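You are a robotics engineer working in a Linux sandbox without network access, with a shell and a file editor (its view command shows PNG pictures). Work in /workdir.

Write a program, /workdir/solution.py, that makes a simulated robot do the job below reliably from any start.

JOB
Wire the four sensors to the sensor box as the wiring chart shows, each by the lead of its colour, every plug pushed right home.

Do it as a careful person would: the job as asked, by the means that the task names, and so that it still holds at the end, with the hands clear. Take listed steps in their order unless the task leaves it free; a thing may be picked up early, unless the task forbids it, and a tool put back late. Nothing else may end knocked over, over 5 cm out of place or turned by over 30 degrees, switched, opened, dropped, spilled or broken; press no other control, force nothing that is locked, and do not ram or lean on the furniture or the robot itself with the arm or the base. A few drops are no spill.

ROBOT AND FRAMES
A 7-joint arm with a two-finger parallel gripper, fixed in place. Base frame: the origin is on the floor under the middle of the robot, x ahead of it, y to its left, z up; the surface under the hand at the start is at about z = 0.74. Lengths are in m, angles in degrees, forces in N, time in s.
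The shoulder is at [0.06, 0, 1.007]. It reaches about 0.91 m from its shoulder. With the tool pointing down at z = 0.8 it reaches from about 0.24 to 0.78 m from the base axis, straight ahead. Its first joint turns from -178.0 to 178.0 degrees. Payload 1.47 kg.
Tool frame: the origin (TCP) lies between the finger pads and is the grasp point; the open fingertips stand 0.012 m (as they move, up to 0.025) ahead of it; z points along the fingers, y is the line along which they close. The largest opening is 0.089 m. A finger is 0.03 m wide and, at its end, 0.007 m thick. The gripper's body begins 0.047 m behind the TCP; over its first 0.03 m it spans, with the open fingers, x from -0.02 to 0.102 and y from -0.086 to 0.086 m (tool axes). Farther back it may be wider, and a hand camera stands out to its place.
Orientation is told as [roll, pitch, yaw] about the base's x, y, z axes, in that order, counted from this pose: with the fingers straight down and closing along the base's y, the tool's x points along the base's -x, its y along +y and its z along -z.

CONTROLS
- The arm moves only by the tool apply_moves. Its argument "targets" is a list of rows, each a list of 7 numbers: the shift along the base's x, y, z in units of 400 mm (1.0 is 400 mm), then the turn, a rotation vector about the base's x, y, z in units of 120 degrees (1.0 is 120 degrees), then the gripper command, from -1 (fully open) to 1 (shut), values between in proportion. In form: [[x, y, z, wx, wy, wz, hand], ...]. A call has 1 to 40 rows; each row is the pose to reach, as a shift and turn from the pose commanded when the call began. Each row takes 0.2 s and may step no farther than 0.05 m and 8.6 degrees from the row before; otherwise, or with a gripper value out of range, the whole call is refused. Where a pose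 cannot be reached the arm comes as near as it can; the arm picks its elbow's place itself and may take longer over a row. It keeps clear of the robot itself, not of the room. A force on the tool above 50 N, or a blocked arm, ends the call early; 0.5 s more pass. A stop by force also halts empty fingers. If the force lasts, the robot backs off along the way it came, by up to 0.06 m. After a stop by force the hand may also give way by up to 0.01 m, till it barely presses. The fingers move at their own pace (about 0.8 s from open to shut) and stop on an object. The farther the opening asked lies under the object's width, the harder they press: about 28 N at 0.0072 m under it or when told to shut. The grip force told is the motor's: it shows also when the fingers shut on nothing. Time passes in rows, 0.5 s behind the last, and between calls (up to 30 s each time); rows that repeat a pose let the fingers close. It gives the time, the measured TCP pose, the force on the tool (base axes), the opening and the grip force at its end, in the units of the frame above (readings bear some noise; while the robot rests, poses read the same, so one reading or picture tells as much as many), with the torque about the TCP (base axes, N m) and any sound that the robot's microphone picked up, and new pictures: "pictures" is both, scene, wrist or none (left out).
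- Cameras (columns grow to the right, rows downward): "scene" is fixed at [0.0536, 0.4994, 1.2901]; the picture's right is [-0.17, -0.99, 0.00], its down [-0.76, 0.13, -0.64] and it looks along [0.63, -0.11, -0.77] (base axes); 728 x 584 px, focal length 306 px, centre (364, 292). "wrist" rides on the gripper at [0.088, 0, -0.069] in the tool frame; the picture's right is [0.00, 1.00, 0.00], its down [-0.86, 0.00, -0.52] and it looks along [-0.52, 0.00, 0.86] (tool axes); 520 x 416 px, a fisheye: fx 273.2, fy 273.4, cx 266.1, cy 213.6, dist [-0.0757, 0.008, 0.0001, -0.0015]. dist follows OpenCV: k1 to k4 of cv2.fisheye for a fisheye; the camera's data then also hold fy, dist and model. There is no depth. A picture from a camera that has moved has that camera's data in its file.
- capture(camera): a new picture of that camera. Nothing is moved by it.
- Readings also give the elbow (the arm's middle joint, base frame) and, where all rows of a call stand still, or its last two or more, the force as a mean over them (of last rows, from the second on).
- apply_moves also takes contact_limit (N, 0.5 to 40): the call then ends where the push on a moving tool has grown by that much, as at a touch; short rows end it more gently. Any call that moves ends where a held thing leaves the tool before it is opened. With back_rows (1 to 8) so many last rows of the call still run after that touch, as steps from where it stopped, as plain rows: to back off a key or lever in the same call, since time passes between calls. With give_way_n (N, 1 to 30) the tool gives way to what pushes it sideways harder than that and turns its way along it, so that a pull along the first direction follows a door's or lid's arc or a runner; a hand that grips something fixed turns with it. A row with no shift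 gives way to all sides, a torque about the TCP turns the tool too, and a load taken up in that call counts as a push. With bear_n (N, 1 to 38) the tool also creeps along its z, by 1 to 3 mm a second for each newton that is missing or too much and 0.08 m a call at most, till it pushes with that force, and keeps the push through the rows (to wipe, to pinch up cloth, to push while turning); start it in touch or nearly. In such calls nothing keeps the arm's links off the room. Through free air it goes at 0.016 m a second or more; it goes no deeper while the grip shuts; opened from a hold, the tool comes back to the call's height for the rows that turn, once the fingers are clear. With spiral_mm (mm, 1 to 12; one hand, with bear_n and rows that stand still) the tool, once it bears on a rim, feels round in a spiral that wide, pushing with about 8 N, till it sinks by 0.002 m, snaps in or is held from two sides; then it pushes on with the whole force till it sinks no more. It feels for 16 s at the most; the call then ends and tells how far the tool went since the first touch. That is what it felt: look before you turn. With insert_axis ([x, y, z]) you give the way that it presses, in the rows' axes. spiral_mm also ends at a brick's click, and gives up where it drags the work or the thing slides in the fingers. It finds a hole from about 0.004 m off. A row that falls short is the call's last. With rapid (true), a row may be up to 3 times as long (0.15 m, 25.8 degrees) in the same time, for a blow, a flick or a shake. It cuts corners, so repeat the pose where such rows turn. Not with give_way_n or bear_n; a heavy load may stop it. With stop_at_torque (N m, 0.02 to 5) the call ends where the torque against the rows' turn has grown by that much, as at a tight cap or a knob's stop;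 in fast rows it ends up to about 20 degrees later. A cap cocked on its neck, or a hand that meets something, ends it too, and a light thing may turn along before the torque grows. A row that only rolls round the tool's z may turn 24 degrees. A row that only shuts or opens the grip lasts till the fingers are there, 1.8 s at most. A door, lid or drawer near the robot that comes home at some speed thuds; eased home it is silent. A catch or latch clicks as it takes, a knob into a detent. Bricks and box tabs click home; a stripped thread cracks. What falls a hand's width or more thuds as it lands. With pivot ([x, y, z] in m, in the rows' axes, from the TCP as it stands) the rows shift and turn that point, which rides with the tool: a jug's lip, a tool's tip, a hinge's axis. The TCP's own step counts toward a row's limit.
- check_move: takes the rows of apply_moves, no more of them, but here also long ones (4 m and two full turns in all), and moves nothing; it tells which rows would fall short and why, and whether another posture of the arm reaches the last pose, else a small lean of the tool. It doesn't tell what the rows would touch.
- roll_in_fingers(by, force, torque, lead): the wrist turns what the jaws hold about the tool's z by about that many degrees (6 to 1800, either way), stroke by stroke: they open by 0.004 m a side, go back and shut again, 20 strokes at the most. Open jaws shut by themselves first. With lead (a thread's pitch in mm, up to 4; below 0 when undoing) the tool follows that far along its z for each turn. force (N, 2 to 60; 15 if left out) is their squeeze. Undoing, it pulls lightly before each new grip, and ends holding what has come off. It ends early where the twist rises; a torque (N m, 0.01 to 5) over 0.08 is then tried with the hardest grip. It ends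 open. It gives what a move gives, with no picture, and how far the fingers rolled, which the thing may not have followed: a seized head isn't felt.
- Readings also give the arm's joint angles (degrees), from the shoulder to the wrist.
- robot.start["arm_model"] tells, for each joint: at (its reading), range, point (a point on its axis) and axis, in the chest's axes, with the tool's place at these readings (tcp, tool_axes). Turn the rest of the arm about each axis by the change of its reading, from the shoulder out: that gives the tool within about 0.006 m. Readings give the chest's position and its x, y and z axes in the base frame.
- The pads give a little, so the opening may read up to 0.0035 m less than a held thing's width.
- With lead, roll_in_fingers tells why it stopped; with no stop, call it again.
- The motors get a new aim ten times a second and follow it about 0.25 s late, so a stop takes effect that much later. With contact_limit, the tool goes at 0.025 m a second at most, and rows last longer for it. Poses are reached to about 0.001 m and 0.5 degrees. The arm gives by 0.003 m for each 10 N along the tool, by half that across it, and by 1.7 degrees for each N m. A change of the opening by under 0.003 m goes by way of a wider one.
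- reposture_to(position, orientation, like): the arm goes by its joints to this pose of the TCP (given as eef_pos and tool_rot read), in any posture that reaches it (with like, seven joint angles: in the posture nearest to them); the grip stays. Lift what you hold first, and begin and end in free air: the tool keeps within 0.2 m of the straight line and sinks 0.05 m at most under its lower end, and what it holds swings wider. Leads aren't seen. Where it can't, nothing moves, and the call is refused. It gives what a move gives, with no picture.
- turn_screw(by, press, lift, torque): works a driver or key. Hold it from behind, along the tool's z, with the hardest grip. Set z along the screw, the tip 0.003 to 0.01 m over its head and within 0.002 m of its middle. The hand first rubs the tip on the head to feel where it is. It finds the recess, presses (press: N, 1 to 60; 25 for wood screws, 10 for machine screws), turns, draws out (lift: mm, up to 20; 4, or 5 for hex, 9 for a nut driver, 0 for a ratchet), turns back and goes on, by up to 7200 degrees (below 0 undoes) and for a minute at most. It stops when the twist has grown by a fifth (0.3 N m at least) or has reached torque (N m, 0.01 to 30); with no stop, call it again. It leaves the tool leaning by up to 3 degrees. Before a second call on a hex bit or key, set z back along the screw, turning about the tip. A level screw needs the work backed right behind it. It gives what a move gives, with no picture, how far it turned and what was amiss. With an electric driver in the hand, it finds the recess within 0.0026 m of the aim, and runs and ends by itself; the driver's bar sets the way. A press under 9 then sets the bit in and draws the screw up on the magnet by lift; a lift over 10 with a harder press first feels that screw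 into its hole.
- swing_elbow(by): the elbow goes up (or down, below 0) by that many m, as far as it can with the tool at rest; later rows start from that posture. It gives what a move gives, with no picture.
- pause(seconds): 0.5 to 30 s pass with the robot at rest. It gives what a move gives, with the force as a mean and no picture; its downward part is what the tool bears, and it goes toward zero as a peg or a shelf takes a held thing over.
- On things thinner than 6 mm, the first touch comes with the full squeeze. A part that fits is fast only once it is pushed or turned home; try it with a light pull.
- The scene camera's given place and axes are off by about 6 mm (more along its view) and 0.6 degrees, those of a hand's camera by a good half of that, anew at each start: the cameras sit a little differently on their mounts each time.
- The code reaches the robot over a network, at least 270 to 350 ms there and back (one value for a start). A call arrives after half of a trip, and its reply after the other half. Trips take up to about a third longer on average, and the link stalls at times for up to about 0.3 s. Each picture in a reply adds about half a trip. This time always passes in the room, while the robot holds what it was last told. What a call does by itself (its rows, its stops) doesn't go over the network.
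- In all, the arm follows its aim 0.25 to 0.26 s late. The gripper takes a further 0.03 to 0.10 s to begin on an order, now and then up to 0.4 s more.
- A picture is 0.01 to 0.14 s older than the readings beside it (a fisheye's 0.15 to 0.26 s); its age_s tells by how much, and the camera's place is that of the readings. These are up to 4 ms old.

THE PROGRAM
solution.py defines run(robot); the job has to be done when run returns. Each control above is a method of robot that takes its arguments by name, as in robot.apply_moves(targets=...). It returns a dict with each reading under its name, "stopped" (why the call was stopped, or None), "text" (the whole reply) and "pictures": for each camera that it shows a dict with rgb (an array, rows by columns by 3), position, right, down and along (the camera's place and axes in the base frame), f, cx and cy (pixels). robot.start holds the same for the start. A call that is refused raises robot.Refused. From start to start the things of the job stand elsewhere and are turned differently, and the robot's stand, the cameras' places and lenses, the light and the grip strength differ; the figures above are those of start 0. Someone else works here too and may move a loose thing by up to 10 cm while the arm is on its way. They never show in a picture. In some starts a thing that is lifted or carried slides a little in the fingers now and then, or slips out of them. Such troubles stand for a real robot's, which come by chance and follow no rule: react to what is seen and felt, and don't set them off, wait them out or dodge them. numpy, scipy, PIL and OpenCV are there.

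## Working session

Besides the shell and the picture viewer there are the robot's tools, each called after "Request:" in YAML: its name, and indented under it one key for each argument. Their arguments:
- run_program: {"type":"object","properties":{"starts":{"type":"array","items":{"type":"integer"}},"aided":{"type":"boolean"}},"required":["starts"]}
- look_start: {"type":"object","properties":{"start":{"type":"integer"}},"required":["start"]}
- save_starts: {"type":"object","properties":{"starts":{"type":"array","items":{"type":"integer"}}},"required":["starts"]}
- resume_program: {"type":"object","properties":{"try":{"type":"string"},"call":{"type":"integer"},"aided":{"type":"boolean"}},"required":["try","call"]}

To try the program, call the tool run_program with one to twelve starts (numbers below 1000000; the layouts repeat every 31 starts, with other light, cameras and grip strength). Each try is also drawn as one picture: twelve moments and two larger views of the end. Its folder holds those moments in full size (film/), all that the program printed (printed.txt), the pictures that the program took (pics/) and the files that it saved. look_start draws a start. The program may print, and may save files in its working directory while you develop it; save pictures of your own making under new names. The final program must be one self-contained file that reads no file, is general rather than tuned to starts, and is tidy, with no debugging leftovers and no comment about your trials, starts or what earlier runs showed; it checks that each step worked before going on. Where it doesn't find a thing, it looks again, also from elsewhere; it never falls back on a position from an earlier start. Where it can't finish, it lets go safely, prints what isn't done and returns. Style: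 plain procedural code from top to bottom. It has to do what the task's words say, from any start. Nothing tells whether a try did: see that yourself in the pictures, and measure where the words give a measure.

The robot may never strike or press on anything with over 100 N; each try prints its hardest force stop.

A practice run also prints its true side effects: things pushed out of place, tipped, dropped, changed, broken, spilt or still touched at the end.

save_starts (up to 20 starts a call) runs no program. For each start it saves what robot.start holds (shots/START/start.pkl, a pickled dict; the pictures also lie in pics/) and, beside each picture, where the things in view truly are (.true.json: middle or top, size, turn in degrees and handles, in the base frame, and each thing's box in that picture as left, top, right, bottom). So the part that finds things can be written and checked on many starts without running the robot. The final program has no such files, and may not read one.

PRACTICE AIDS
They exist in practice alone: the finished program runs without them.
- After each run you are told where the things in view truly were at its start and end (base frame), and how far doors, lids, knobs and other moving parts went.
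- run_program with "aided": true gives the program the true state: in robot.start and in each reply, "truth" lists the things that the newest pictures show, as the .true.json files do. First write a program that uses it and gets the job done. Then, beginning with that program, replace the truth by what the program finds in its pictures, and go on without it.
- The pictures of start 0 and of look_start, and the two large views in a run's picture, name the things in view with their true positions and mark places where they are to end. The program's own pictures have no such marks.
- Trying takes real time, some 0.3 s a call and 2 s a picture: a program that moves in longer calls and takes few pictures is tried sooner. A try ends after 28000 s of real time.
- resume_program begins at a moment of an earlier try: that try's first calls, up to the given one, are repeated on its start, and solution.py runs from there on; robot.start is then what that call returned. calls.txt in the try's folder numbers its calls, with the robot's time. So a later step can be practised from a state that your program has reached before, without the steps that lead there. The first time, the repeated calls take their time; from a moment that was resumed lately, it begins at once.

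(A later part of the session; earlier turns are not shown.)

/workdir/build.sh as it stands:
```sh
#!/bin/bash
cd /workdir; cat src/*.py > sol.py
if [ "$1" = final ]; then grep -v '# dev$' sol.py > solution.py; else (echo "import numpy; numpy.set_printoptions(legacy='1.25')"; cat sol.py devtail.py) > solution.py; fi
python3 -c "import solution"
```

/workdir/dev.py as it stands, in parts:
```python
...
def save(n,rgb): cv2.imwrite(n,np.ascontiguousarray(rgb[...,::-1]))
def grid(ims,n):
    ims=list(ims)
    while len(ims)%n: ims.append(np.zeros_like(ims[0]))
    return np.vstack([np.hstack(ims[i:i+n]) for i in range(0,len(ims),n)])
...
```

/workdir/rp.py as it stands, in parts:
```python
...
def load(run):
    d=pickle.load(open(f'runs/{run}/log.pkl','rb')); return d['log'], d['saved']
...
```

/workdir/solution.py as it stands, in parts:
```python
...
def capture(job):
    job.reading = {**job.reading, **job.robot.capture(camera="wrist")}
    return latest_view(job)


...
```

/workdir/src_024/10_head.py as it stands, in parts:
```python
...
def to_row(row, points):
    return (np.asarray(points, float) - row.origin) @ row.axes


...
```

View /workdir/v/a.png

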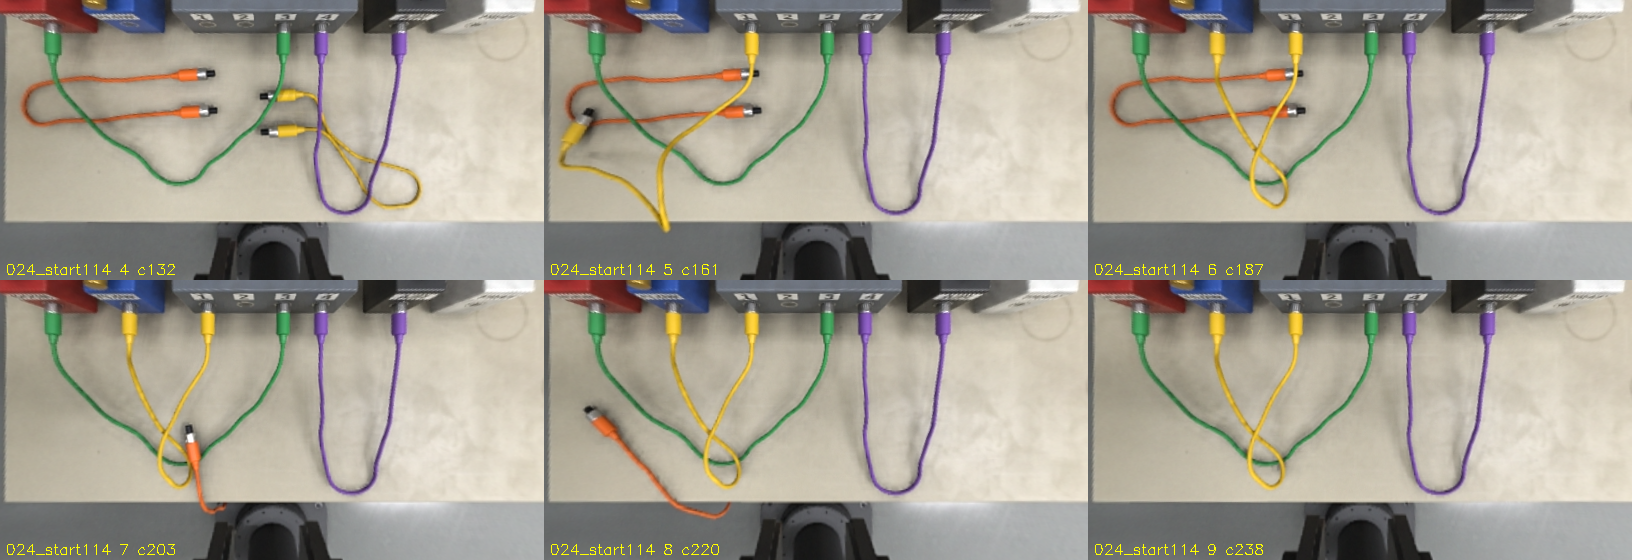

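```bash
cd /workdir && cat mkstep.py devtail.py dev.py; python3 -c "
import rp,sol,numpy as np
np.set_printoptions(legacy='1.25',suppress=True)
log,sv=rp.load('024_start114')
for i,(n,kw,r) in enumerate(log):
    if 186<=i<=240 and 'eef_pos' in r: print(i,n,len(kw.get('targets',[])),{k:v for k,v in kw.items() if k in('contact_limit',)},str(r['stopped'])[:20],(sol.to_row(sv['row'],r['eef_pos'])*1000).round(),r['tool_rot'],r['ft_force'],r['gripper_width'],r.get('heard',''))
log,sv=rp.load('024_start102')
for i,(n,kw,r) in enumerate(log):
    if 221<=i<=230 and 'eef_pos' in r: print(i,n,len(kw.get('targets',[])),{k:v for k,v in kw.items() if k in('contact_limit',)},str(r['stopped'])[:20],(sol.to_row(sv['row'],r['eef_pos'])*1000).round(1),r['tool_rot'],r['ft_force'],r['gripper_width'],r.get('heard',''))
"
```

```text
# resume harness: one look, one forced kind of step on a colour, then a look; plugged is inferred from the pictures
import sys
from rp import *
run=sys.argv[1]; log,sv=load(run); n=int(sys.argv[2]); steps=int(sys.argv[3]) if len(sys.argv)>3 else 45
V=views(run)[0]; L=[v.call for v in V if np.linalg.norm(sol.to_row(sv['row'],v.given_place)-[0,-0.08,0.32])<0.01]
plugged=next(scenes(run,[n]))[1].plugged
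open('solution.py','a').write(f'''
def _real_run(robot):
    global ROUNDS
    ROUNDS = {steps}
    job = SimpleNamespace(robot=robot, reading=robot.start, opening=WORK_OPENING, snapped=False, mount=np.array({sv['mount'].tolist()}),
        plugged={plugged}, depths=dict.fromkeys(range(8), 0.011), missed=[], presses=Counter(), setbacks=Counter(), moves=Counter(), seat={{}}, bench_rgb=np.array([150.,150,140]))
    job.row = make_row({sv['row'].origin.tolist()}, {sv['row'].heading}); job.sockets = np.array({sv['sockets'].tolist()}); job.wiring = {WIRING}
    robot.saved = dict(row=job.row, mount=job.mount, sockets=job.sockets)
    try:
        wire_up(job)
    except GiveUp as e:
        look_over_bench(job, (0, 0, 0))
    print(job.plugged)
''')
print(plugged,'resume at call',L[n]+1)


# ---- development only
import pickle as _pickle, traceback as _tb, time as _time
_real_run = run
class _Rec:
    def __init__(s, robot):
        s._r = robot; s.start = robot.start; s.Refused = robot.Refused; s.log = [('start', {}, robot.start)]; s.saved = None
    def __getattr__(s, name):
        f = getattr(s._r, name)
        def g(**kw):
            r = f(**kw); s.log.append((name, kw, r)); return r
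        return g
def run(robot):
    rec = _Rec(robot); t = _time.process_time()
    try:
        _real_run(rec)
    except Exception:
        print(_tb.format_exc())
    finally:
        _pickle.dump(dict(log=rec.log, saved=rec.saved), open('log.pkl', 'wb'))
        print('cpu', round(_time.process_time() - t))
import numpy as np, cv2, pickle, json
def project(cam,P):
    P=np.asarray(P,float); d=P-np.asarray(cam['position'])
    x=d@np.asarray(cam['right']);y=d@np.asarray(cam['down']);z=d@np.asarray(cam['along'])
    if cam.get('model')=='fisheye':
        r=np.hypot(x,y)+1e-12; th=np.arctan2(r,z); k=cam['dist']; t2=th*th
        td=th*(1+t2*(k[0]+t2*(k[1]+t2*(k[2]+t2*k[3]))))
        td=np.where(th<1.35,td,50)
        return np.stack([cam['cx']+cam['f']*td*x/r,cam['cy']+cam['fy']*td*y/r],-1)
    z=np.maximum(z,1e-6)
    return np.stack([cam['cx']+cam['f']*x/z,cam['cy']+cam['f']*y/z],-1)
def plane(cam,o,u,v,nu,nv):
    a,b=np.meshgrid(np.arange(nu),np.arange(nv))
    P=np.asarray(o)+a[...,None]*np.asarray(u)+b[...,None]*np.asarray(v)
    uv=project(cam,P).astype(np.float32)
    return cv2.remap(cam['rgb'],uv[...,0],uv[...,1],cv2.INTER_CUBIC)
def start(i): return pickle.load(open(f'shots/{i}/start.pkl','rb'))
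def truth(i):
    T=[]
    for c in('scene','wrist'):
        for t in json.load(open(f'shots/{i}/pics/000_{c}.true.json'))['things']:
            if not any(t['name']==s['name'] and t['centre']==s['centre'] for s in T): T.append(t)
    return T
def save(n,rgb): cv2.imwrite(n,np.ascontiguousarray(rgb[...,::-1]))
def grid(ims,n):
    ims=list(ims)
    while len(ims)%n: ims.append(np.zeros_like(ims[0]))
    return np.vstack([np.hstack(ims[i:i+n]) for i in range(0,len(ims),n)])
def loadpic(p):
    c=json.load(open(p[:-4]+'.json')); c={k:(np.array(v) if isinstance(v,list) else v) for k,v in c.items()}
    c['rgb']=cv2.imread(p)[...,::-1].copy(); return c
186 apply_moves 4 {} None [-130. -248.  206.] [0.1, 20.0, -135.0] [-0.2, 0.2, -0.3] 0.0261 
187 apply_moves 8 {} None [   1. -158.  239.] [-0.1, 7.8, -135.0] [-0.1, 0.6, 0.5] 0.0261 
188 apply_moves 8 {} None [ 130. -249.  204.] [-0.1, 20.1, -134.8] [-0.8, -0.6, -0.2] 0.0261 
189 reposture_to 0 {} None [-175. -106.  174.] [-0.1, 0.2, 143.2] [0.1, 0.4, 0.4] 0.0261 
190 apply_moves 5 {} None [-174. -106.   74.] [0.3, -0.2, 142.7] [-0.9, 0.5, -0.5] 0.0179 
191 apply_moves 2 {} None [-175. -106.   74.] [0.3, -0.2, 142.7] [-0.1, 0.8, 0.4] 0.0179 
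192 apply_moves 12 {'contact_limit': 3} stopped in row 12: t [-175. -105.   25.] [-0.1, 0.0, 143.2] [-0.2, -0.2, 0.3] 0.0177 
193 apply_moves 2 {} None [-175. -105.   25.] [-0.1, 0.0, 143.2] [-0.4, -0.6, -0.1] 0.0179 
194 apply_moves 5 {} None [-175. -106.   25.] [-0.1, 0.0, 143.2] [-0.7, 0.1, 0.4] 0.004 
195 apply_moves 18 {'contact_limit': 4} None [ -23. -199.  152.] [-0.1, 0.0, 143.2] [-0.6, -0.5, -0.8] 0.004 
196 apply_moves 6 {'contact_limit': 4} None [ -83. -201.   61.] [-0.1, 0.0, 143.2] [0.8, -0.4, 0.5] 0.004 
197 apply_moves 8 {'contact_limit': 3} stopped in row 8: th [ -82. -199.   31.] [-0.1, 0.0, 143.2] [0.1, 0.9, 2.2] 0.004 
198 apply_moves 4 {} None [ -82. -200.   31.] [-0.1, 0.0, 143.2] [-0.1, -1.0, 0.0] 0.0263 
199 apply_moves 3 {'contact_limit': 8} None [ -82. -198.   42.] [-0.1, 0.0, 143.2] [-0.2, 0.4, -0.2] 0.0263 
200 apply_moves 6 {} None [ -82. -201.  182.] [-0.1, 0.0, 143.2] [0.1, 0.0, 0.4] 0.0263 
201 reposture_to 0 {} None [-130. -249.  206.] [0.1, 20.2, -134.9] [1.4, -0.2, -0.3] 0.0263 
202 apply_moves 4 {} None [-130. -249.  204.] [0.0, 20.1, -135.1] [0.4, 0.2, 0.3] 0.0263 
203 apply_moves 8 {} None [  -2. -159.  242.] [-0.1, 7.8, -134.9] [0.6, 0.5, -0.2] 0.0263 
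204 apply_moves 8 {} None [ 132. -248.  205.] [0.0, 20.1, -134.9] [-0.7, -0.1, -0.8] 0.0263 
205 reposture_to 0 {} None [ -78. -228.  174.] [-0.1, 0.1, -129.6] [0.2, 0.4, 0.1] 0.0263 
206 apply_moves 5 {} None [ -78. -228.   71.] [0.0, -0.1, -129.7] [0.1, -0.3, 0.7] 0.0182 
207 apply_moves 2 {} None [ -80. -228.   75.] [-0.1, -0.1, -129.7] [0.1, -1.1, -1.4] 0.0182 
208 apply_moves 2 {} None [ -80. -228.   74.] [-0.1, -0.1, -129.7] [0.1, -0.7, -0.1] 0.0182 
209 apply_moves 12 {'contact_limit': 3} stopped in row 12: t [ -81. -229.   25.] [0.0, -0.1, -129.7] [0.1, 0.2, -0.1] 0.0182 
210 apply_moves 2 {} None [ -81. -229.   26.] [-0.1, -0.1, -129.7] [-0.8, -0.1, 0.2] 0.0182 
211 apply_moves 5 {} None [ -81. -229.   25.] [-0.1, -0.1, -129.7] [-0.6, 0.8, -0.2] 0.0036 
212 apply_moves 16 {'contact_limit': 4} None [-232. -160.  122.] [0.0, -0.4, -79.9] [-0.9, 0.6, -0.4] 0.0036 
213 apply_moves 4 {'contact_limit': 4} None [-203. -176.   60.] [0.3, 0.0, -79.4] [-0.2, -0.2, -0.1] 0.0036 
214 apply_moves 8 {'contact_limit': 3} None [-205. -175.   28.] [0.3, 0.0, -79.4] [-0.1, 0.5, 1.5] 0.0036 
215 apply_moves 4 {} None [-204. -176.   27.] [0.3, 0.0, -79.4] [0.3, -0.1, -0.3] 0.0256 
216 apply_moves 3 {'contact_limit': 8} None [-203. -177.   39.] [0.3, 0.0, -79.4] [0.2, -1.1, -0.6] 0.0256 
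217 apply_moves 6 {} None [-205. -175.  180.] [0.3, 0.0, -79.4] [0.1, -0.1, -0.2] 0.0256 
218 reposture_to 0 {} None [-130. -249.  206.] [-0.1, 20.0, -135.1] [-0.7, 0.3, 0.0] 0.0256 
219 apply_moves 4 {} None [-130. -249.  205.] [0.0, 19.9, -135.0] [-1.1, -0.1, 0.3] 0.0256 
220 apply_moves 8 {} None [   0. -158.  241.] [0.1, 8.2, -134.7] [-0.4, 0.6, -0.2] 0.0256 
221 apply_moves 8 {} None [ 130. -251.  203.] [0.1, 19.8, -134.9] [-0.8, 0.4, 0.7] 0.0256 
222 reposture_to 0 {} None [-247. -145.  179.] [-0.2, 19.8, -89.5] [0.7, -0.9, 1.1] 0.0256 
223 apply_moves 6 {} None [-250. -145.   86.] [0.1, 20.3, -89.4] [-0.1, -0.7, 0.3] 0.0256 
224 apply_moves 3 {} None [-238. -156.   66.] [-0.1, 19.9, -89.9] [-1.3, -0.2, 1.1] 0.0256 
225 apply_moves 2 {} None [-238. -155.   67.] [-0.1, 19.9, -89.9] [0.2, 0.4, 0.2] 0.0256 
226 apply_moves 7 {'contact_limit': 4} None [-245. -149.   43.] [-0.1, 19.9, -89.9] [-0.5, -0.7, 0.8] 0.0256 
227 apply_moves 5 {'contact_limit': 4} None [-249. -144.   29.] [-0.1, 19.9, -89.9] [-0.3, 0.0, 0.4] 0.0256 
228 apply_moves 5 {} None [-250. -144.   29.] [0.4, 20.1, -89.8] [-0.5, 0.2, -0.3] 0.0148 
229 apply_moves 23 {'contact_limit': 4} stopped in row 18: t [-249. -108.  395.] [0.2, 31.8, -115.2] [-1.4, -1.1, -3.6] 0.0148 
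230 apply_moves 23 {'contact_limit': 4} None [-244. -159.   82.] [0.3, 32.0, -65.4] [0.2, 0.4, 0.2] 0.0148 
231 apply_moves 2 {'contact_limit': 4} None [-244. -158.   61.] [0.2, 32.0, -65.1] [0.5, 0.3, -0.4] 0.0148 
232 apply_moves 7 {'contact_limit': 3} None [-244. -157.   32.] [0.2, 32.0, -65.1] [-1.1, -0.2, 0.2] 0.0148 
233 apply_moves 4 {} None [-244. -157.   32.] [-0.3, 31.6, -65.3] [0.2, 0.1, 0.5] 0.0256 
234 apply_moves 3 {'contact_limit': 8} None [-238. -158.   42.] [-0.2, 31.6, -65.2] [0.7, 0.2, -0.3] 0.0256 
235 apply_moves 6 {} None [-238. -160.  179.] [-0.1, 31.8, -65.3] [-1.2, 0.2, 0.0] 0.0256 thud, thud
236 reposture_to 0 {} None [-130. -249.  205.] [0.0, 19.9, -134.9] [-0.2, 0.3, 0.0] 0.0256 
237 apply_moves 4 {} None [-130. -249.  205.] [-0.1, 20.0, -135.0] [0.3, 0.1, 0.3] 0.0256 
238 apply_moves 8 {} None [  -1. -156.  236.] [0.0, 8.2, -135.0] [0.2, -0.7, -0.2] 0.0256 
239 apply_moves 8 {} None [ 129. -252.  206.] [0.1, 19.6, -134.8] [0.6, 0.5, 0.2] 0.0256 
240 reposture_to 0 {} None [-211. -279.  235.] [0.3, 20.1, -134.9] [-0.7, 0.0, 0.4] 0.0256 
221 reposture_to 0 {} None [  73.3 -150.8  181.2] [-13.7, 29.2, -93.5] [0.4, 0.0, -0.4] 0.0257 
222 apply_moves 6 {} None [  74.  -151.5   90.3] [-13.8, 29.2, -93.9] [-0.3, 0.5, -0.1] 0.0257 
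223 apply_moves 3 {} None [  93.3 -157.6   65.3] [-13.9, 29.3, -93.3] [-0.3, -0.5, -0.8] 0.0257 
224 apply_moves 7 {'contact_limit': 4} None [  81.5 -153.9   42.6] [-13.9, 29.3, -92.8] [0.4, 0.3, -0.3] 0.0257 
225 apply_moves 4 {'contact_limit': 4} stopped in row 4: th [  74.7 -152.    32.2] [-13.8, 29.3, -92.8] [0.1, 0.3, 0.1] 0.0257 
226 apply_moves 5 {} stopped in row 1: th [  76.3 -150.3   39.2] [-13.7, 29.5, -92.8] [-0.7, -0.8, 0.5] 0.0033 
227 apply_moves 4 {} None [  76.4 -150.1   39.5] [-13.6, 29.5, -92.8] [-0.2, -0.2, 0.4] 0.0264 
228 apply_moves 2 {'contact_limit': 8} None [  81.9 -152.5   48.6] [-13.6, 29.5, -92.8] [-0.2, 0.1, 0.5] 0.0264 
229 apply_moves 6 {} None [  80.9 -152.6  178.6] [-13.6, 29.5, -92.8] [0.7, 0.2, 0.3] 0.0264 
230 reposture_to 0 {} None [-129.9 -249.3  205.1] [-0.2, 19.9, -135.0] [0.0, 0.1, 0.1] 0.0264 
```

```bash
cd /workdir && cat src/30_camera.py src/50_plugs.py
```

```text
# ---------------------------------------------------------------- pictures

def with_mount(view, mount):
    """The view with its camera shifted and turned on the mount by these six numbers."""
    axes = view.given_axes @ Rotation.from_rotvec(mount[3:]).as_matrix()
    return SimpleNamespace(**{**vars(view), "place": view.given_place + view.given_axes @ mount[:3], "axes": axes})


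def latest_view(job):
    """The hand camera's picture in the last reply, with the calibrated camera."""
    picture = job.reading["pictures"]["wrist"]
    place, axes = tool_pose(job)
    u, _, v = np.linalg.svd(np.column_stack([picture["right"], picture["down"], picture["along"]]))
    view = SimpleNamespace(rgb=np.asarray(picture["rgb"]), tool_place=place, tool_axes=axes,
                           opening=job.reading["gripper_width"], given_place=place + axes @ CAMERA, given_axes=u @ v,
                           focal=np.array([picture["f"], picture.get("fy", picture["f"])]),
                           centre=np.array([picture["cx"], picture["cy"]]), dist=np.array(picture["dist"]))
    return with_mount(view, job.mount)


def capture(job):
    job.reading = {**job.reading, **job.robot.capture(camera="wrist")}
    return latest_view(job)


def camera_pose(place, axes):
    """The tool pose that puts the camera at this place."""
    return np.asarray(place, float) - axes @ CAMERA, axes


def look_from(job, place, axes, via=()):
    """Take a picture with the camera at this place."""
    if not move(job, [*via, camera_pose(place, axes)], hold=3, pictures="wrist"):
        return capture(job)
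    return latest_view(job)


def project(view, points):
    """Pixels of points in the fisheye picture; points behind it land far outside."""
    local = (np.asarray(points) - view.place) @ view.axes
    radius = np.hypot(local[..., 0], local[..., 1]) + 1e-12
    angle = np.arctan2(radius, local[..., 2])
    square, k = angle * angle, view.dist
    bent = angle * (1 + square * (k[0] + square * (k[1] + square * (k[2] + square * k[3]))))
    return view.centre + view.focal * local[..., :2] * (np.where(angle < 1.35, bent, 9.0) / radius)[..., None]


def rays(view, pixels):
    """Unit vectors from the camera through pixels."""
    flat = (np.asarray(pixels, float) - view.centre) / view.focal
    bent = np.linalg.norm(flat, axis=-1, keepdims=True) + 1e-12
    angle, k = bent, view.dist
    for _ in range(8):
        square = angle * angle
        angle = bent / (1 + square * (k[0] + square * (k[1] + square * (k[2] + square * k[3]))))
    return np.concatenate([np.sin(angle) * flat / bent, np.cos(angle)], -1) @ view.axes.T


def at_height(view, pixels, z):
    """Where the rays through pixels meet a horizontal plane."""
    ray = rays(view, pixels)
    return view.place + ray * (z - view.place[2]) / np.minimum(ray[..., 2:], -1e-3)


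def sample(image, pixels):
    """Interpolated values of an image at an array of pixels; zero outside."""
    flat = np.asarray(pixels, np.float32).reshape(-1, 2)
    padded = np.pad(flat, ((0, -len(flat) % 1024), (0, 0))).reshape(-1, 1024, 2)
    values = cv2.remap(np.asarray(image, np.float32), padded, None, cv2.INTER_LINEAR)
    return values.reshape(-1, *image.shape[2:])[:len(flat)].reshape(*pixels.shape[:-1], *image.shape[2:])


def plane_points(corner, across, down, columns, rows):
    """A grid of points laid out like a picture."""
    column, line = np.meshgrid(np.arange(columns), np.arange(rows))
    return np.asarray(corner) + column[..., None] * np.asarray(across) + line[..., None] * np.asarray(down)


def hand_blocks(opening):
    """Blocks in the tool frame that hold the nearly shut gripper and its camera."""
    half, wide = opening / 2, FINGER_HALF_WIDTH
    blocks = [((-0.025, -0.060, -0.100), (0.025, 0.060, -0.047)), ((-0.042, -0.055, -0.200), (0.042, 0.055, -0.100)),
              ((0.025, -0.030, -0.100), (0.102, 0.030, -0.047))]
    for top, end, thickness in ((0.004, FINGER_END, 0.007), (-0.015, 0.004, 0.012), (-0.028, -0.015, 0.024),
                                (-0.047, -0.028, 0.048)):
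        blocks += [((-wide, half, top), (wide, half + thickness, end)),
                   ((-wide, -half - thickness, top), (wide, -half, end))]
    return blocks


def outline(view, shapes, grow=0):
    """A mask of the picture's parts covered by convex shapes, each given by points."""
    mask = np.zeros(view.rgb.shape[:2], np.uint8)
    for points in shapes:
        spread = points[:, None] + (points[None] - points[:, None]) * np.linspace(0, 1, 5)[:, None, None, None]
        pixels = project(view, spread.reshape(-1, 3))
        pixels = pixels[np.abs(pixels - view.centre).max(-1) < 600]
        if len(pixels) > 2:
            cv2.fillConvexPoly(mask, cv2.convexHull(pixels.round().astype(np.int32)), 1)
    return cv2.dilate(mask, np.ones((2 * grow + 1, 2 * grow + 1), np.uint8)) > 0


def clear_of_hand(view):
    """The pixels inside the lens's circle that the hand does not cover."""
    height, width = view.rgb.shape[:2]
    line, column = np.mgrid[:height, :width]
    inside = np.hypot(column - view.centre[0], line - view.centre[1]) < 0.96 * view.focal[0]
    hand = [view.tool_place + block_corners(*block) @ view.tool_axes.T for block in hand_blocks(view.opening)[3:]]
    return inside & (line < 0.88 * height) & ~outline(view, hand, grow=3)


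def chroma(relative):
    """Hue in degrees and strength of colours given relative to the bench's colour."""
    red, green, blue = np.moveaxis(relative, -1, 0)
    a, b = (2 * red - green - blue) / np.sqrt(6), (green - blue) / np.sqrt(2)
    return np.degrees(np.arctan2(b, a)), np.hypot(a, b) / (relative.mean(-1) + 0.12)


def add_colours(view, bench_rgb):
    """Give the view its brightness relative to the bench and, for each lead, how much each pixel shows it."""
    view.relative = view.rgb.astype(np.float32) / np.asarray(bench_rgb, np.float32)
    view.bright = view.relative.mean(-1)
    view.hue, view.strength = chroma(cv2.GaussianBlur(view.relative, (0, 0), 0.6))
    view.shows = {}
    for colour, (rgb, tolerance) in LEADS.items():
        hue, strength = chroma(np.array(rgb) / BENCH_RGB)
        likeness = np.clip((tolerance - np.abs(wrap(view.hue - hue))) / 5 + 0.5, 0, 1)
        view.shows[colour] = (likeness * np.minimum(view.strength / strength, 1.2)).astype(np.float32)
    return view


def middle_colour(view):
    """The commonest colour in the free middle of the picture, which is the bench in an overview."""
    height, width = view.rgb.shape[:2]
    pixels = view.rgb[height // 6:height * 5 // 9, width // 4:width * 3 // 4].reshape(-1, 3)
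    return np.median(pixels[pixels.sum(1) >= np.percentile(pixels.sum(1), 40)], axis=0) + 1


def on_bench(row, points):
    """Which points lie over the part of the bench in front of the devices."""
    local = to_row(row, points)
    return (np.abs(local[..., 0] - 0.02) < 0.29) & (np.abs(local[..., 1] + 0.135) < 0.125)


def colour_view(job, view):
    """Add colours to the view, taking the bench in it as the standard."""
    view.seen = clear_of_hand(view)
    pixels = np.argwhere(view.seen[::4, ::4]) * 4
    pixels = pixels[on_bench(job.row, at_height(view, pixels[:, ::-1], BENCH_Z))]
    if len(pixels) > 300:
        colours = view.rgb[pixels[:, 0], pixels[:, 1]]
        job.bench_rgb = np.median(colours[colours.sum(1) >= np.percentile(colours.sum(1), 40)], axis=0) + 1
    return add_colours(view, job.bench_rgb)


# ------------------------------------------------------------ seeing plugs

def plug_shape(tip, axis, spare=0.0):
    """Points whose hull holds a plug."""
    side = unit(np.cross(axis, UP))
    angles = np.arange(8)[:, None] * np.pi / 4
    ring = (BODY_RADIUS + 0.001 + spare) * (np.cos(angles) * side + np.sin(angles) * np.cross(side, axis))
    return np.concatenate([tip + spare * axis + ring, tip - (PLUG_END + spare) * axis + ring])


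def seated_tip(job, socket):
    return job.sockets[socket] + SEATED_DEPTH * job.row.axes[:, 1]


def mark_free(job, view):
    """Note in the view which pixels can show a loose plug."""
    shapes = [from_row(job.row, block_corners(*block)) for block in DEVICE_BLOCKS]
    shapes += [plug_shape(seated_tip(job, socket), job.row.axes[:, 1]) for socket in job.plugged]
    view.free = view.seen & ~outline(view, shapes)
    return view


def plug_likeness(view, colour, middles, axes):
    """How well plugs with these body middles and axes match the picture, and whether they lie in sight."""
    sides = unit(np.cross(axes, UP))

    def probe(image, alongs, acrosses):
        spots = np.array([(a, b) for a in alongs for b in acrosses]) / 1000
        points = middles[:, None] + spots[:, :1] * axes[:, None] + spots[:, 1:] * sides[:, None]
        return sample(image, project(view, points)).mean(-1)

    shown = np.minimum(view.shows[colour] / 0.7, 1) * view.free
    dark = np.clip((0.62 - view.bright) / 0.3, 0, 1) * (view.strength < 0.25) * view.free
    flanks = np.minimum(probe(shown, (-8, 0, 8), (-14,)), probe(shown, (-8, 0, 8), (14,)))
    score = (0.7 * probe(shown, (-9, -4, 0, 4, 9), (-5, 0, 5)) + 0.3 * probe(dark, (26, 28, 30), (-1.5, 1.5))
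             - 0.4 * probe(shown, (17, 20), (-4, 0, 4)) - 0.5 * flanks)
    end_on = np.abs((unit(view.place - middles) * axes).sum(-1)) > 0.8
    return score, (probe(view.free, (-9, 0, 9, 28), (0,)) > 0.7) & ~end_on


def plug_guesses(job, view, colour):
    """Body middles and axes of what looks like a plug lying on the bench."""
    cell = 0.002
    grid = plane_points(from_row(job.row, [-0.36, 0.03, BODY_RADIUS]), cell * job.row.axes[:, 0],
                        -cell * job.row.axes[:, 1], 350, 180)
    thick = cv2.blur(np.minimum(sample(view.shows[colour] * view.free, project(view, grid)) / 0.7, 1), (5, 5))
    spots = grid[thick > max(0.65, np.sort(thick, axis=None)[-900])]
    if len(spots) == 0:
        return []
    ways = np.array([level(heading) for heading in range(0, 360, 10)])
    middles, axes = np.repeat(spots, len(ways), axis=0), np.tile(ways, (len(spots), 1))
    score, guesses = plug_likeness(view, colour, middles, axes)[0], []
    while score.max() > 0.42 and len(guesses) < 4:
        best = score.argmax()
        guesses.append((middles[best], axes[best]))
        score[np.linalg.norm(middles - middles[best], axis=1) < 0.012] = 0
    return guesses


def likeness_in_views(views, colour, middles, axes):
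    """The mean match over the views that have the plugs in sight."""
    scores, in_sight = zip(*(plug_likeness(view, colour, middles, axes) for view in views))
    return (np.sum(np.multiply(scores, in_sight), 0) + 0.1) / (np.sum(in_sight, 0) + 0.2)


def plug_outline(view, tip, axis):
    """Points on a plug's outline, the outward directions there, and which of them belong to the dark nose."""
    sight = view.place - tip
    side = unit(np.cross(axis, sight))
    top = np.cross(side, axis)
    rim = top if sight @ axis < 0 else -top
    edges = [(tip - back * axis + sign * BODY_RADIUS * side, sign * side, False)
             for back in np.linspace(COLLAR_END + 0.003, BODY_END - 0.003, 6) for sign in (-1, 1)]
    edges += [(tip - COLLAR_END * axis + BODY_RADIUS * (np.cos(a) * top + np.sin(a) * side), axis, False)
              for a in (-0.6, -0.3, 0, 0.3, 0.6)]
    edges += [(tip - back * axis + sign * NOSE_RADIUS * side, sign * side, True)
              for back in (0.002, 0.0035, 0.005, 0.0065) for sign in (-1, 1)]
    edges += [(tip + NOSE_RADIUS * (np.cos(a) * rim + np.sin(a) * side), axis, True) for a in (-0.4, 0, 0.4)]
    return tuple(np.array(part) for part in zip(*edges))


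def find_edges(view, colour, tip, axis, reach):
    """Pixels where the picture has the outline's edges, their normals, and which were found."""
    points, outward, of_nose = plug_outline(view, tip, axis)
    pixels = project(view, points)
    normals = project(view, points + 0.001 * outward) - pixels
    reach = max(reach * 1000 * np.linalg.norm(normals, axis=1).max(), 1.5)
    offsets, normals = np.arange(-reach - 1.25, reach + 1.3, 0.25), unit(normals + 1e-9)
    lines = pixels[:, None] + offsets[:, None] * normals[:, None]
    profile = np.where(of_nose[:, None], -sample(np.minimum(view.bright, 0.8), lines),
                       sample(view.shows[colour], lines))
    fall = ndimage.gaussian_filter1d(profile[:, :-8] - profile[:, 8:], 1.5, axis=1, mode="nearest")
    peak, each = fall[:, 1:-1].argmax(1) + 1, np.arange(len(fall))
    before, at, after = fall[each, peak - 1], fall[each, peak], fall[each, peak + 1]
    between = np.clip(0.5 * (after - before) / np.maximum(2 * at - before - after, 1e-6), -1, 1)
    found = (at > 0.12) & (at >= np.maximum(before, after)) & (sample(view.free, lines).min(1) > 0.5)
    return pixels + (offsets[peak + 4] + 0.25 * between)[:, None] * normals, normals, found


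def fit_plug(views, colour, tip, axis, firmness=1):
    """The plug whose outline fits the views best; firmness holds it to the given height and slope."""
    first = np.array([*(tip - BODY_MIDDLE * axis), np.radians(heading_of(axis)), np.arcsin(axis[2])])

    def unpack(x):
        way = np.cos(x[4]) * level(np.degrees(x[3])) + np.sin(x[4]) * UP
        return x[:3] + BODY_MIDDLE * way, way

    def errors(x):
        misses = [(((project(view, plug_outline(view, *unpack(x))[0]) - pixels) * normals).sum(1))[found]
                  for view, (pixels, normals, found) in zip(views, edges)]
        return np.concatenate([*misses, (x - first) * [30, 30, 150 * firmness, 1, 4 * firmness]])

    x = first
    for reach in (0.004, 0.002, 0.0015):
        edges = [find_edges(view, colour, *unpack(x), reach) for view in views]
        x = least_squares(errors, x, loss="soft_l1", f_scale=0.4, x_scale=[0.001, 0.001, 0.001, 0.03, 0.03],
                          max_nfev=8).x
    tip, axis = unpack(x)
    score = likeness_in_views(views, colour, x[None, :3], axis[None])[0]
    visible = sum(sample(view.free, project(view, plug_outline(view, tip, axis)[0])).sum() for view in views)
    agreement = np.exp(-(errors(x)[:-5] / 0.9) ** 2).sum() / max(visible, 20)
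    return SimpleNamespace(colour=colour, tip=tip, axis=axis, middle=x[:3], score=(score + agreement) / 2)


def plug_distance(first, second):
    """How near the axes of two plugs' bodies come, seen from above."""
    along = np.linspace(-0.012, 0.012, 5)[:, None]
    return cdist((first.middle + along * first.axis)[:, :2], (second.middle + along * second.axis)[:, :2]).min()


def find_plugs(job, views, colour):
    """The loose plugs of a lead that the views show."""
    height, slide, turn, slope = (values.reshape(-1, 1) for values in np.meshgrid(
        np.arange(0, 0.04, 0.0025), (-0.003, 0, 0.003), (0, -15, 15, 165, 180, 195),
        (0, -0.25, 0.25, -0.55, 0.55, -0.95)))
    starts = []
    for view in views:
        for middle, axis in plug_guesses(job, view, colour):
            middles = middle + height * (view.place - middle) / (view.place - middle)[2] + slide * axis
            axes = unit(np.cos(np.radians(turn)) * axis + np.sin(np.radians(turn)) * np.cross(UP, axis) + slope * UP)
            scores = likeness_in_views(views, colour, middles, axes)
            for best in {np.argmax(scores - 0.1 * np.abs(axes[:, 2])), np.argmax(scores - np.abs(axes[:, 2]))}:
                starts.append((scores[best], middles[best], axes[best]))
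    fitted, plugs = [], []
    for score, middle, axis in sorted(starts, key=lambda start: -start[0]):
        if score > 0.42 and all(np.linalg.norm(middle - plug.middle) > 0.006 or axis @ plug.axis < 0.96
                                for plug in fitted):
            fitted.append(fit_plug(views, colour, middle + BODY_MIDDLE * axis, axis))
    for plug in sorted(fitted, key=lambda plug: -plug.score):
        over_bench = block_distance(to_row(job.row, plug.middle), (-0.34, -0.255, 0.001), (0.4, 0.05, 0.1)) < 0
        if plug.score > 0.5 and over_bench and all(plug_distance(plug, other) > 0.009 for other in plugs):
            plugs.append(plug)
    return plugs[:2 - list(job.plugged.values()).count(colour)]


def find_cable(job, views, colour, plugs):
    """Points in space at which the views agree that they show this lead, apart from its plugs."""
    heights, found = np.arange(0.002, 0.066, 0.002), [np.zeros((0, 3))]
    for view in views:
        pixels = np.argwhere(view.shows[colour] * view.free > 0.4)[:, ::-1]
        local = to_row(job.row, at_height(view, pixels, job.row.origin[2]))
        pixels = pixels[(np.abs(local[:, 0] + 0.03) < 0.38) & (np.abs(local[:, 1] + 0.17) < 0.21)]
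        if len(pixels) == 0:
            continue
        points = at_height(view, pixels[:, None], job.row.origin[2] + heights[:, None])
        support = sum(sample(np.where(other.free, np.minimum(other.shows[colour], 0.7), 0.25), project(other, points))
                      for other in views if other is not view) - 3 * heights
        found.append(points[np.arange(len(points)), support.argmax(1)][support.max(1) > 0.62])
    points = np.concatenate(found)
    _, first, counts = np.unique(np.round(points / 0.003), axis=0, return_index=True, return_counts=True)
    points = points[first[counts > 1]]
    for plug in plugs:
        if plug.colour == colour:
            back = np.clip((plug.tip - points) @ plug.axis, 0, BODY_END)
            points = points[np.linalg.norm((points - plug.tip + back[:, None] * plug.axis)[:, :2], axis=1) > 0.011]
    return points[(cdist(points, points) < 0.007).sum(1) > 2]


def is_seated(job, views, socket):
    """Whether the views show the lead's plug in this socket, with no gap."""
    colour, ahead = job.plugged[socket], job.row.axes[:, 1]
    views = [SimpleNamespace(**{**vars(view), "free": view.seen}) for view in views]
    plug = fit_plug(views, colour, seated_tip(job, socket), ahead, firmness=10)
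    offset = (plug.tip - seated_tip(job, socket)) @ job.row.axes
    job.seat[socket] = (round(offset[1] * 1000, 1), round(plug.score, 2))  # dev
    return plug.score > 0.35 and offset[1] > -0.0025


def look_over_bench(job, aside):
    """Three pictures of the bench, with the loose plugs, the cables and the sockets whose plugs don't look home."""
    job.opening = WORK_OPENING
    place, lean = LOOKOUTS[0]
    go_by_joints(job, *camera_pose(from_row(job.row, np.add(place, aside)), hand_axes(job.row.heading, lean)))
    views = [look_at_row(job, np.add(place, aside), 0, lean) for place, lean in LOOKOUTS]
    doubtful = [socket for socket in job.plugged if not is_seated(job, views, socket)]
    views = [mark_free(job, view) for view in views]
    plugs = [plug for colour in LEADS for plug in find_plugs(job, views, colour)]
    return SimpleNamespace(views=views, plugs=plugs, doubtful=doubtful,
                           cables={colour: find_cable(job, views, colour, plugs) for colour in LEADS})
```

```bash
cd /workdir && ./build.sh && python3 - <<'E'
import rp,sol,numpy as np
log,sv=rp.load('024_start114')
print(open('runs/024_start114/calls.txt').read().splitlines()[192:197])
calls=[(n,kw) for n,kw,r in log[195:201]]
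open('solution.py','a').write(f'''
def _real_run(robot):
    calls={calls!r}
    robot.capture(camera="scene")
    for n,kw in calls:
        T=np.array(kw["targets"]); base=np.zeros(7)
        for k in range(0,len(T),4):
            part=T[k:k+4]-base; base=T[k:k+4][-1].copy(); base[6]=0
            robot.apply_moves(**{{**kw,"targets":part.tolist(),"pictures":"scene"}})
''')
E
grep -h -A2 ' R$' runs/02[0-4]_*/printed.txt runs/01[4-9]*/printed.txt | cut -c1-90
```

```text
['193 649.0 s apply_moves', '194 651.2 s apply_moves', '195 664.8 s apply_moves', '196 670.2 s apply_moves', '197 672.9 s apply_moves']
5 purple BOX 4 [ 36. -60.   7.] 23 3.0 R
6 green DOOR [ 53. -72.   7.] 67 2.0 
7 green BOX 3 [-104. -135.    6.] -41 4.8 
--
1 yellow BOX 1 [  -4. -122.    4.] -34 4.1 R
   width 0.0
2 cable yellow [-135. -214.    4.] 0.122 4.0
--
10 orange TRAY [ -93. -109.    6.] -86 4.9 R
   carry stopped stopped in row 8: the force on the tool changed by [-128. -113.  189.]
   aside [124. -85.   0.] 0
--
11 orange TRAY [ -94. -110.    7.] -87 2.4 R
   carry stopped stopped in row 8: the force on the tool changed by [-128. -112.  194.]
   aside [125. -85.   0.] 0
--
7 purple AIR [ 62. -88.   6.] -64 6.1 R
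   carry stopped stopped in row 7: the force on the tool changed by [  34. -110.  173.]
   aside [55. 10.  0.] 0
--
3 green BOX 3 [-114. -140.    7.] -48 3.5 R
4 purple AIR [ -45. -209.    7.] -83 0.0 
5 purple BOX 4 [ 93. -25.   5.] 9 0.0 
--
5 purple BOX 4 [ 83. -89.   7.] 32 6.3 R
   no nose 0.0144
   peck 1.5 0.5
--
1 purple BOX 4 [  9. -94.   7.] 40 5.2 R
2 yellow FLOW [ 144. -207.    8.] 113 0.0 
3 yellow BOX 1 [-102. -114.    3.] -20 0.5 
--
6 purple AIR [ 161. -105.    4.] -24 4.6 R
   nose (0, 0, 0) [ 4.8 -0.4  1.7]
   peck 0 -2.9
--
4 yellow BOX 1 [  84. -161.    8.] 105 2.5 R
5 yellow FLOW [-259.  -96.    7.] 37 0.0 
6 purple AIR [ 62. -88.   7.] -64 0.7 
--
7 purple AIR [ 60. -80.   7.] -48 2.5 R
   carry stopped stopped in row 7: the force on the tool changed by [  35. -108.  176.]
   aside [52. -1.  0.] -25
--
8 purple AIR [ 62. -79.   6.] -45 2.4 R
   carry stopped stopped in row 8: the force on the tool changed by [  38. -109.  186.]
   aside [48. -0.  0.] -25
--
5 green DOOR [ 45. -18.   7.] 56 4.4 R
   peck 0 -1.2
6 green BOX 3 [-117.  -65.    6.] -3 0.1 
7 purple BOX 4 [ -46. -120.    8.] -76 4.2 R
   carry stopped stopped in row 6: the force on the tool changed by [ -87. -119.  152.]
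   aside [ 89. -72.   0.] -25
--
5 purple BOX 4 [  17. -130.    7.] -120 4.6 R
6 purple AIR [252. -91.  12.] -47 5.8 R
   peck 0 -1.2
7 cable green [184. -91.   5.] 0.035 0.6
--
8 green BOX 3 [ 83. -34.   7.] 51 2.4 R
9 green DOOR [-230. -102.    5.] 42 0.0 
   no hole [ 0.6 -4.2 -5.2]
--
0 purple BOX 4 [-103.  -94.    7.] -89 2.7 R
1 purple AIR [247. -58.   6.] -33 0.0 
2 press [6] [(6, (-0.0, 0.56), 0.0087)]
--
4 yellow BOX 1 [ -1. -97.   7.] -34 4.2 R
   no nose 0.0145
   peck -1.5 0.5
--
2 purple BOX 4 [ -47. -150.    7.] -77 3.9 R
3 purple AIR [ 270. -107.    5.] -48 0.0 
4 orange BOX 2 [-46. -33.   6.] -63 0.0 
--
7 purple BOX 4 [  39. -127.    7.] 48 6.5 R
   width 0.0033
8 purple BOX 4 [ 16. -56.   7.] 39 0.1 
--
8 orange BOX 2 [  33. -165.    3.] -93 2.6 R
   peck 0 -4.6
9 press [3] [(3, (0.2, 0.64), 0.0089)]
--
18 green DOOR [-186.  -56.    6.] 30 2.6 R
19 press [0, 1, 2, 3, 4, 5, 6, 7] []
   press 5 [ 0.5 -2.  -2.2] 11.3 False
--
3 purple AIR [ 33. -39.   8.] -79 6.4 R
   slide -25 
   nose (-0.02, -0.03, 0.01) [1.  1.7 0.6]
--
4 orange TRAY [ 51. -63.   8.] -90 6.1 R
   short 0.0056
5 purple BOX 4 [   4. -176.    5.] -72 0.0 
--
7 orange TRAY [ 51. -64.   9.] -90 6.4 R
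   nose (0, 0, 0) [-2.9  0.1 -1.1]
8 orange BOX 2 [-16. -97.   7.] 45 0.0 
--
10 green DOOR [-118.  -27.    5.] 12 4.0 R
11 press [0, 1, 2, 3, 4, 5, 6, 7] []
12 All four sensors are wired to the box.
--
7 orange BOX 2 [  39. -164.    4.] -140 2.4 R
   landing [142. -72.] 0.04
8 orange TRAY [125. -87.   8.] -45 0.0 
--
2 orange BOX 2 [-91. -78.   6.] -93 3.6 R
   landing [ 84. -36.] 0.036
   carry stopped stopped in row 10: the force on the tool changed by as much as was asked;
--
7 purple AIR [ 62. -87.   6.] -65 4.1 R
   landing [ 75. -36.] 0.034
   carry stopped stopped in row 7: the force on the tool changed by as much as was asked; 
--
6 yellow BOX 1 [ 103. -155.    7.] 119 4.5 R
   landing [-226.  -72.] 0.04
   carry stopped stopped in row 7: the force on the tool changed by as much as was asked; 
--
6 green BOX 3 [ 78. -77.   8.] 126 3.4 R
   landing [-228. -120.] 0.018
   peck 0 -2.9
--
3 orange BOX 2 [-52. -39.   5.] -82 4.9 R
   short 0.0172
4 cable orange [-123.  -94.    5.] 0.027 0.6
--
5 orange TRAY [ 88. -99.   7.] -65 3.4 R
   landing [  16. -120.] 0.035
   peck 0 -1.2
--
5 purple BOX 4 [  48. -131.    5.] 42 5.6 R
   no hole [ 0.1 -6.9 -3.7]
   aside [ 16. -15.   0.] 0
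6 purple BOX 4 [ 33. -46.  16.] 26 5.1 R
   no snap 0.013543971415449416
7 press [5] [(4.2, 0.07)]
--
8 purple BOX 4 [ 50. -13.   4.] 12 3.4 R
9 yellow BOX 1 [  99. -168.    7.] 114 6.1 R
   carry stopped stopped in row 9: the force on the tool changed by [ 136. -120.  224.]
   aside [-118.  -70.    0.] 0
--
3 orange BOX 2 [ 131. -102.    7.] 37 4.8 R
4 purple AIR [ -34. -207.    6.] -90 3.5 R
5 purple BOX 4 [ 41. -77.   5.] 29 2.1 
   peck 0 -1.2
--
3 orange BOX 2 [-111.  -57.    6.] -93 4.9 R
   no nose 0.0146
   no hole [-0.1 -3.2 -4. ]
--
5 orange TRAY [ 139. -108.    5.] -41 3.4 R
6 yellow FLOW [   7. -185.    7.] 90 2.5 
   peck 0 -1.2
--
10 yellow BOX 1 [ 65. -91.   4.] -47 2.9 R
11 cable purple [-135. -221.    4.] 0.155 5.2
   aside [86. 30.  0.] 0
--
5 green DOOR [ 93. -73.   7.] 67 2.9 R
6 green BOX 3 [-95. -51.   6.] -22 0.0 
7 yellow FLOW [ -38. -204.    6.] 88 0.0 
8 yellow BOX 1 [ -54. -140.    6.] -53 4.3 R
   peck 0 -2.9
9 press [0, 1, 2, 3, 4, 5, 6, 7] []
--
7 yellow BOX 1 [  -1. -110.    7.] -28 3.7 R
8 orange TRAY [-64. -97.   6.] -83 3.1 
9 orange BOX 2 [-37. -82.   3.] 51 2.2 
--
8 green BOX 3 [ 30. -14.   6.] -35 3.4 R
   no nose 0.0151
   peck 0 -1.2
--
3 green BOX 3 [-107. -106.    4.] -33 3.9 R
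   short 0.0059
4 cable green [-171. -189.   12.] 0.052 1.5
--
9 orange BOX 2 [   4. -154.    3.] -82 6.4 R
   no nose 0.0153
   peck 0 -4.6
--
3 purple AIR [ -42. -174.    6.] -70 3.4 R
4 purple BOX 4 [-87. -97.   6.] 49 0.0 
5 cable green [ 226. -126.    4.] 0.069 2.0
--
9 yellow BOX 1 [ -50. -140.    6.] -49 4.3 R
10 press [0, 1, 2, 3, 4, 5, 6, 7] []
   press 1 2.1 False
--
5 yellow BOX 1 [ -51. -116.    5.] -39 3.3 R
   peck 0 -1.2
6 cable purple [-196. -198.    5.] 0.029 0.5
--
8 purple BOX 4 [  57. -123.    7.] 37 6.1 R
   width 0.0049
9 cable purple [ 150. -204.    6.] 0.091 2.8
--
7 orange TRAY [-87. -78.   5.] -116 3.9 R
   no hole [ 0.1 -2.4 -4.7]
   aside [  1. -17.   0.] -50
--
8 green BOX 3 [ 78. -77.   7.] 126 3.4 R
9 green DOOR [-238.  -91.    6.] 47 0.0 
10 press [0, 1, 2, 3, 4, 5, 6, 7] []
--
10 yellow FLOW [-232.  -27.   27.] 80 2.4 R
   hover 0.04 [ 0.2 -0.1  0. ]
11 nothing to grip
--
13 yellow FLOW [-230.  -30.   32.] 81 2.4 R
   hover 0.04 [ 0. -0.  0.]
14 nothing to grip
--
16 yellow FLOW [-230.  -30.   32.] 81 2.4 R
   hover 0.04 [-0.1  0.1 -0. ]
17 nothing to grip
--
19 yellow FLOW [-231.  -29.   29.] 81 2.4 R
   hover 0.04 [-0.1  0.   0. ]
20 nothing to grip
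--
22 yellow FLOW [-233.  -25.   24.] 80 3.9 R
   hover 0.04 [ 0.3 -0.3  0. ]
23 nothing to grip
--
25 yellow FLOW [-232.  -27.   27.] 81 2.4 R
   hover 0.03 [-0.1  0.1  0. ]
26 nothing to grip
--
6 green BOX 3 [-70. -77.   7.] -24 4.3 R
7 purple AIR [-142. -171.    1.] -70 1.7 
   DROP carry_hanging 2
--
8 purple AIR [-159.  -94.    6.] -45 4.1 R
9 purple BOX 4 [  43. -131.    8.] 51 5.6 R
10 press [0, 1, 2, 3, 4, 5, 6, 7] []
11 All four sensors are wired to the box.
```

Request:
resume_program:
  try: "024_start114"
  call: 194

```text
start 114: the program ran to its end; ended at 687 s after 14 calls; force stops 0; side effects: st orange lead a on the floor; st orange lead b on the floor; picture: runs/025_start114/film.png
truly, at the start (base frame, m): green lead middle [0.558, 0.286, 0.743]; green plug middle [0.45, 0.356, 0.747], turned -134.0 degrees; green plug middle [0.481, 0.39, 0.747], turned 48.0 degrees; yellow lead middle [0.434, 0.32, 0.743]; yellow plug middle [0.386, 0.41, 0.747], turned 52.0 degrees; yellow plug middle [0.415, 0.446, 0.747], turned 51.0 degrees; purple lead middle [0.172, 0.57, 0.743]; purple plug middle [0.23, 0.456, 0.747], turned 39.0 degrees; purple plug middle [0.267, 0.484, 0.747], turned 40.0 degrees; orange lead middle [0.247, 0.603, 0.743]; orange plug middle [0.326, 0.503, 0.747], turned 51.0 degrees; orange plug middle [0.357, 0.537, 0.747], turned 50.0 degrees
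truly, at the end (base frame, m): green lead middle [0.294, 0.5, 0.761]; green plug middle [0.278, 0.667, 0.78], turned -35.0 degrees; green plug middle [0.459, 0.486, 0.78], turned -30.0 degrees; yellow lead middle [0.291, 0.498, 0.783]; yellow plug middle [0.399, 0.545, 0.78], turned 175.0 degrees; yellow plug middle [0.338, 0.607, 0.78], turned 135.0 degrees; purple lead middle [0.432, 0.337, 0.761]; purple plug middle [0.55, 0.395, 0.78], turned -44.0 degrees; purple plug middle [0.489, 0.456, 0.78], turned 19.0 degrees; orange lead middle [0.209, 0.332, 0.589]; orange plug middle [0.212, 0.306, 0.37], turned -16.0 degrees; orange plug middle [0.26, 0.439, 0.752], turned -35.0 degrees
truly, parts that move: brown mailer left inner wall turns from 90 (shut) to 0 (open) degrees: -0 at the start, -0 to -0 on the way, -0 at the end; brown mailer left wall top turns from 90 (shut) to 0 (open) degrees: -0 at the start, -0 to -0 on the way, -0 at the end
cpu 0
```

```bash
cd /workdir && ls runs/025_start114/pics | head -40 | tr '\n' ' '; python3 - <<'E'
import glob,cv2,numpy as np
from dev import *
fs=sorted(glob.glob('runs/025_start114/pics/*scene.png'))
ims=[cv2.imread(f)[...,::-1] for f in fs]
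print(len(ims))
save('v/a.png',grid([cv2.resize(im[200:520,200:600],None,fx=1.0,fy=1.0) for im in ims[-14:][:12]],4))
E
```

```text
234_scene.json 234_scene.png 235_scene.json 235_scene.png 236_scene.json 236_scene.png 237_scene.json 237_scene.png 238_scene.json 238_scene.png 239_scene.json 239_scene.png 240_scene.json 240_scene.png 241_scene.json 241_scene.png 242_scene.json 242_scene.png 243_scene.json 243_scene.png 244_scene.json 244_scene.png 245_scene.json 245_scene.png 246_scene.json 246_scene.png 247_scene.json 247_scene.png 14
```

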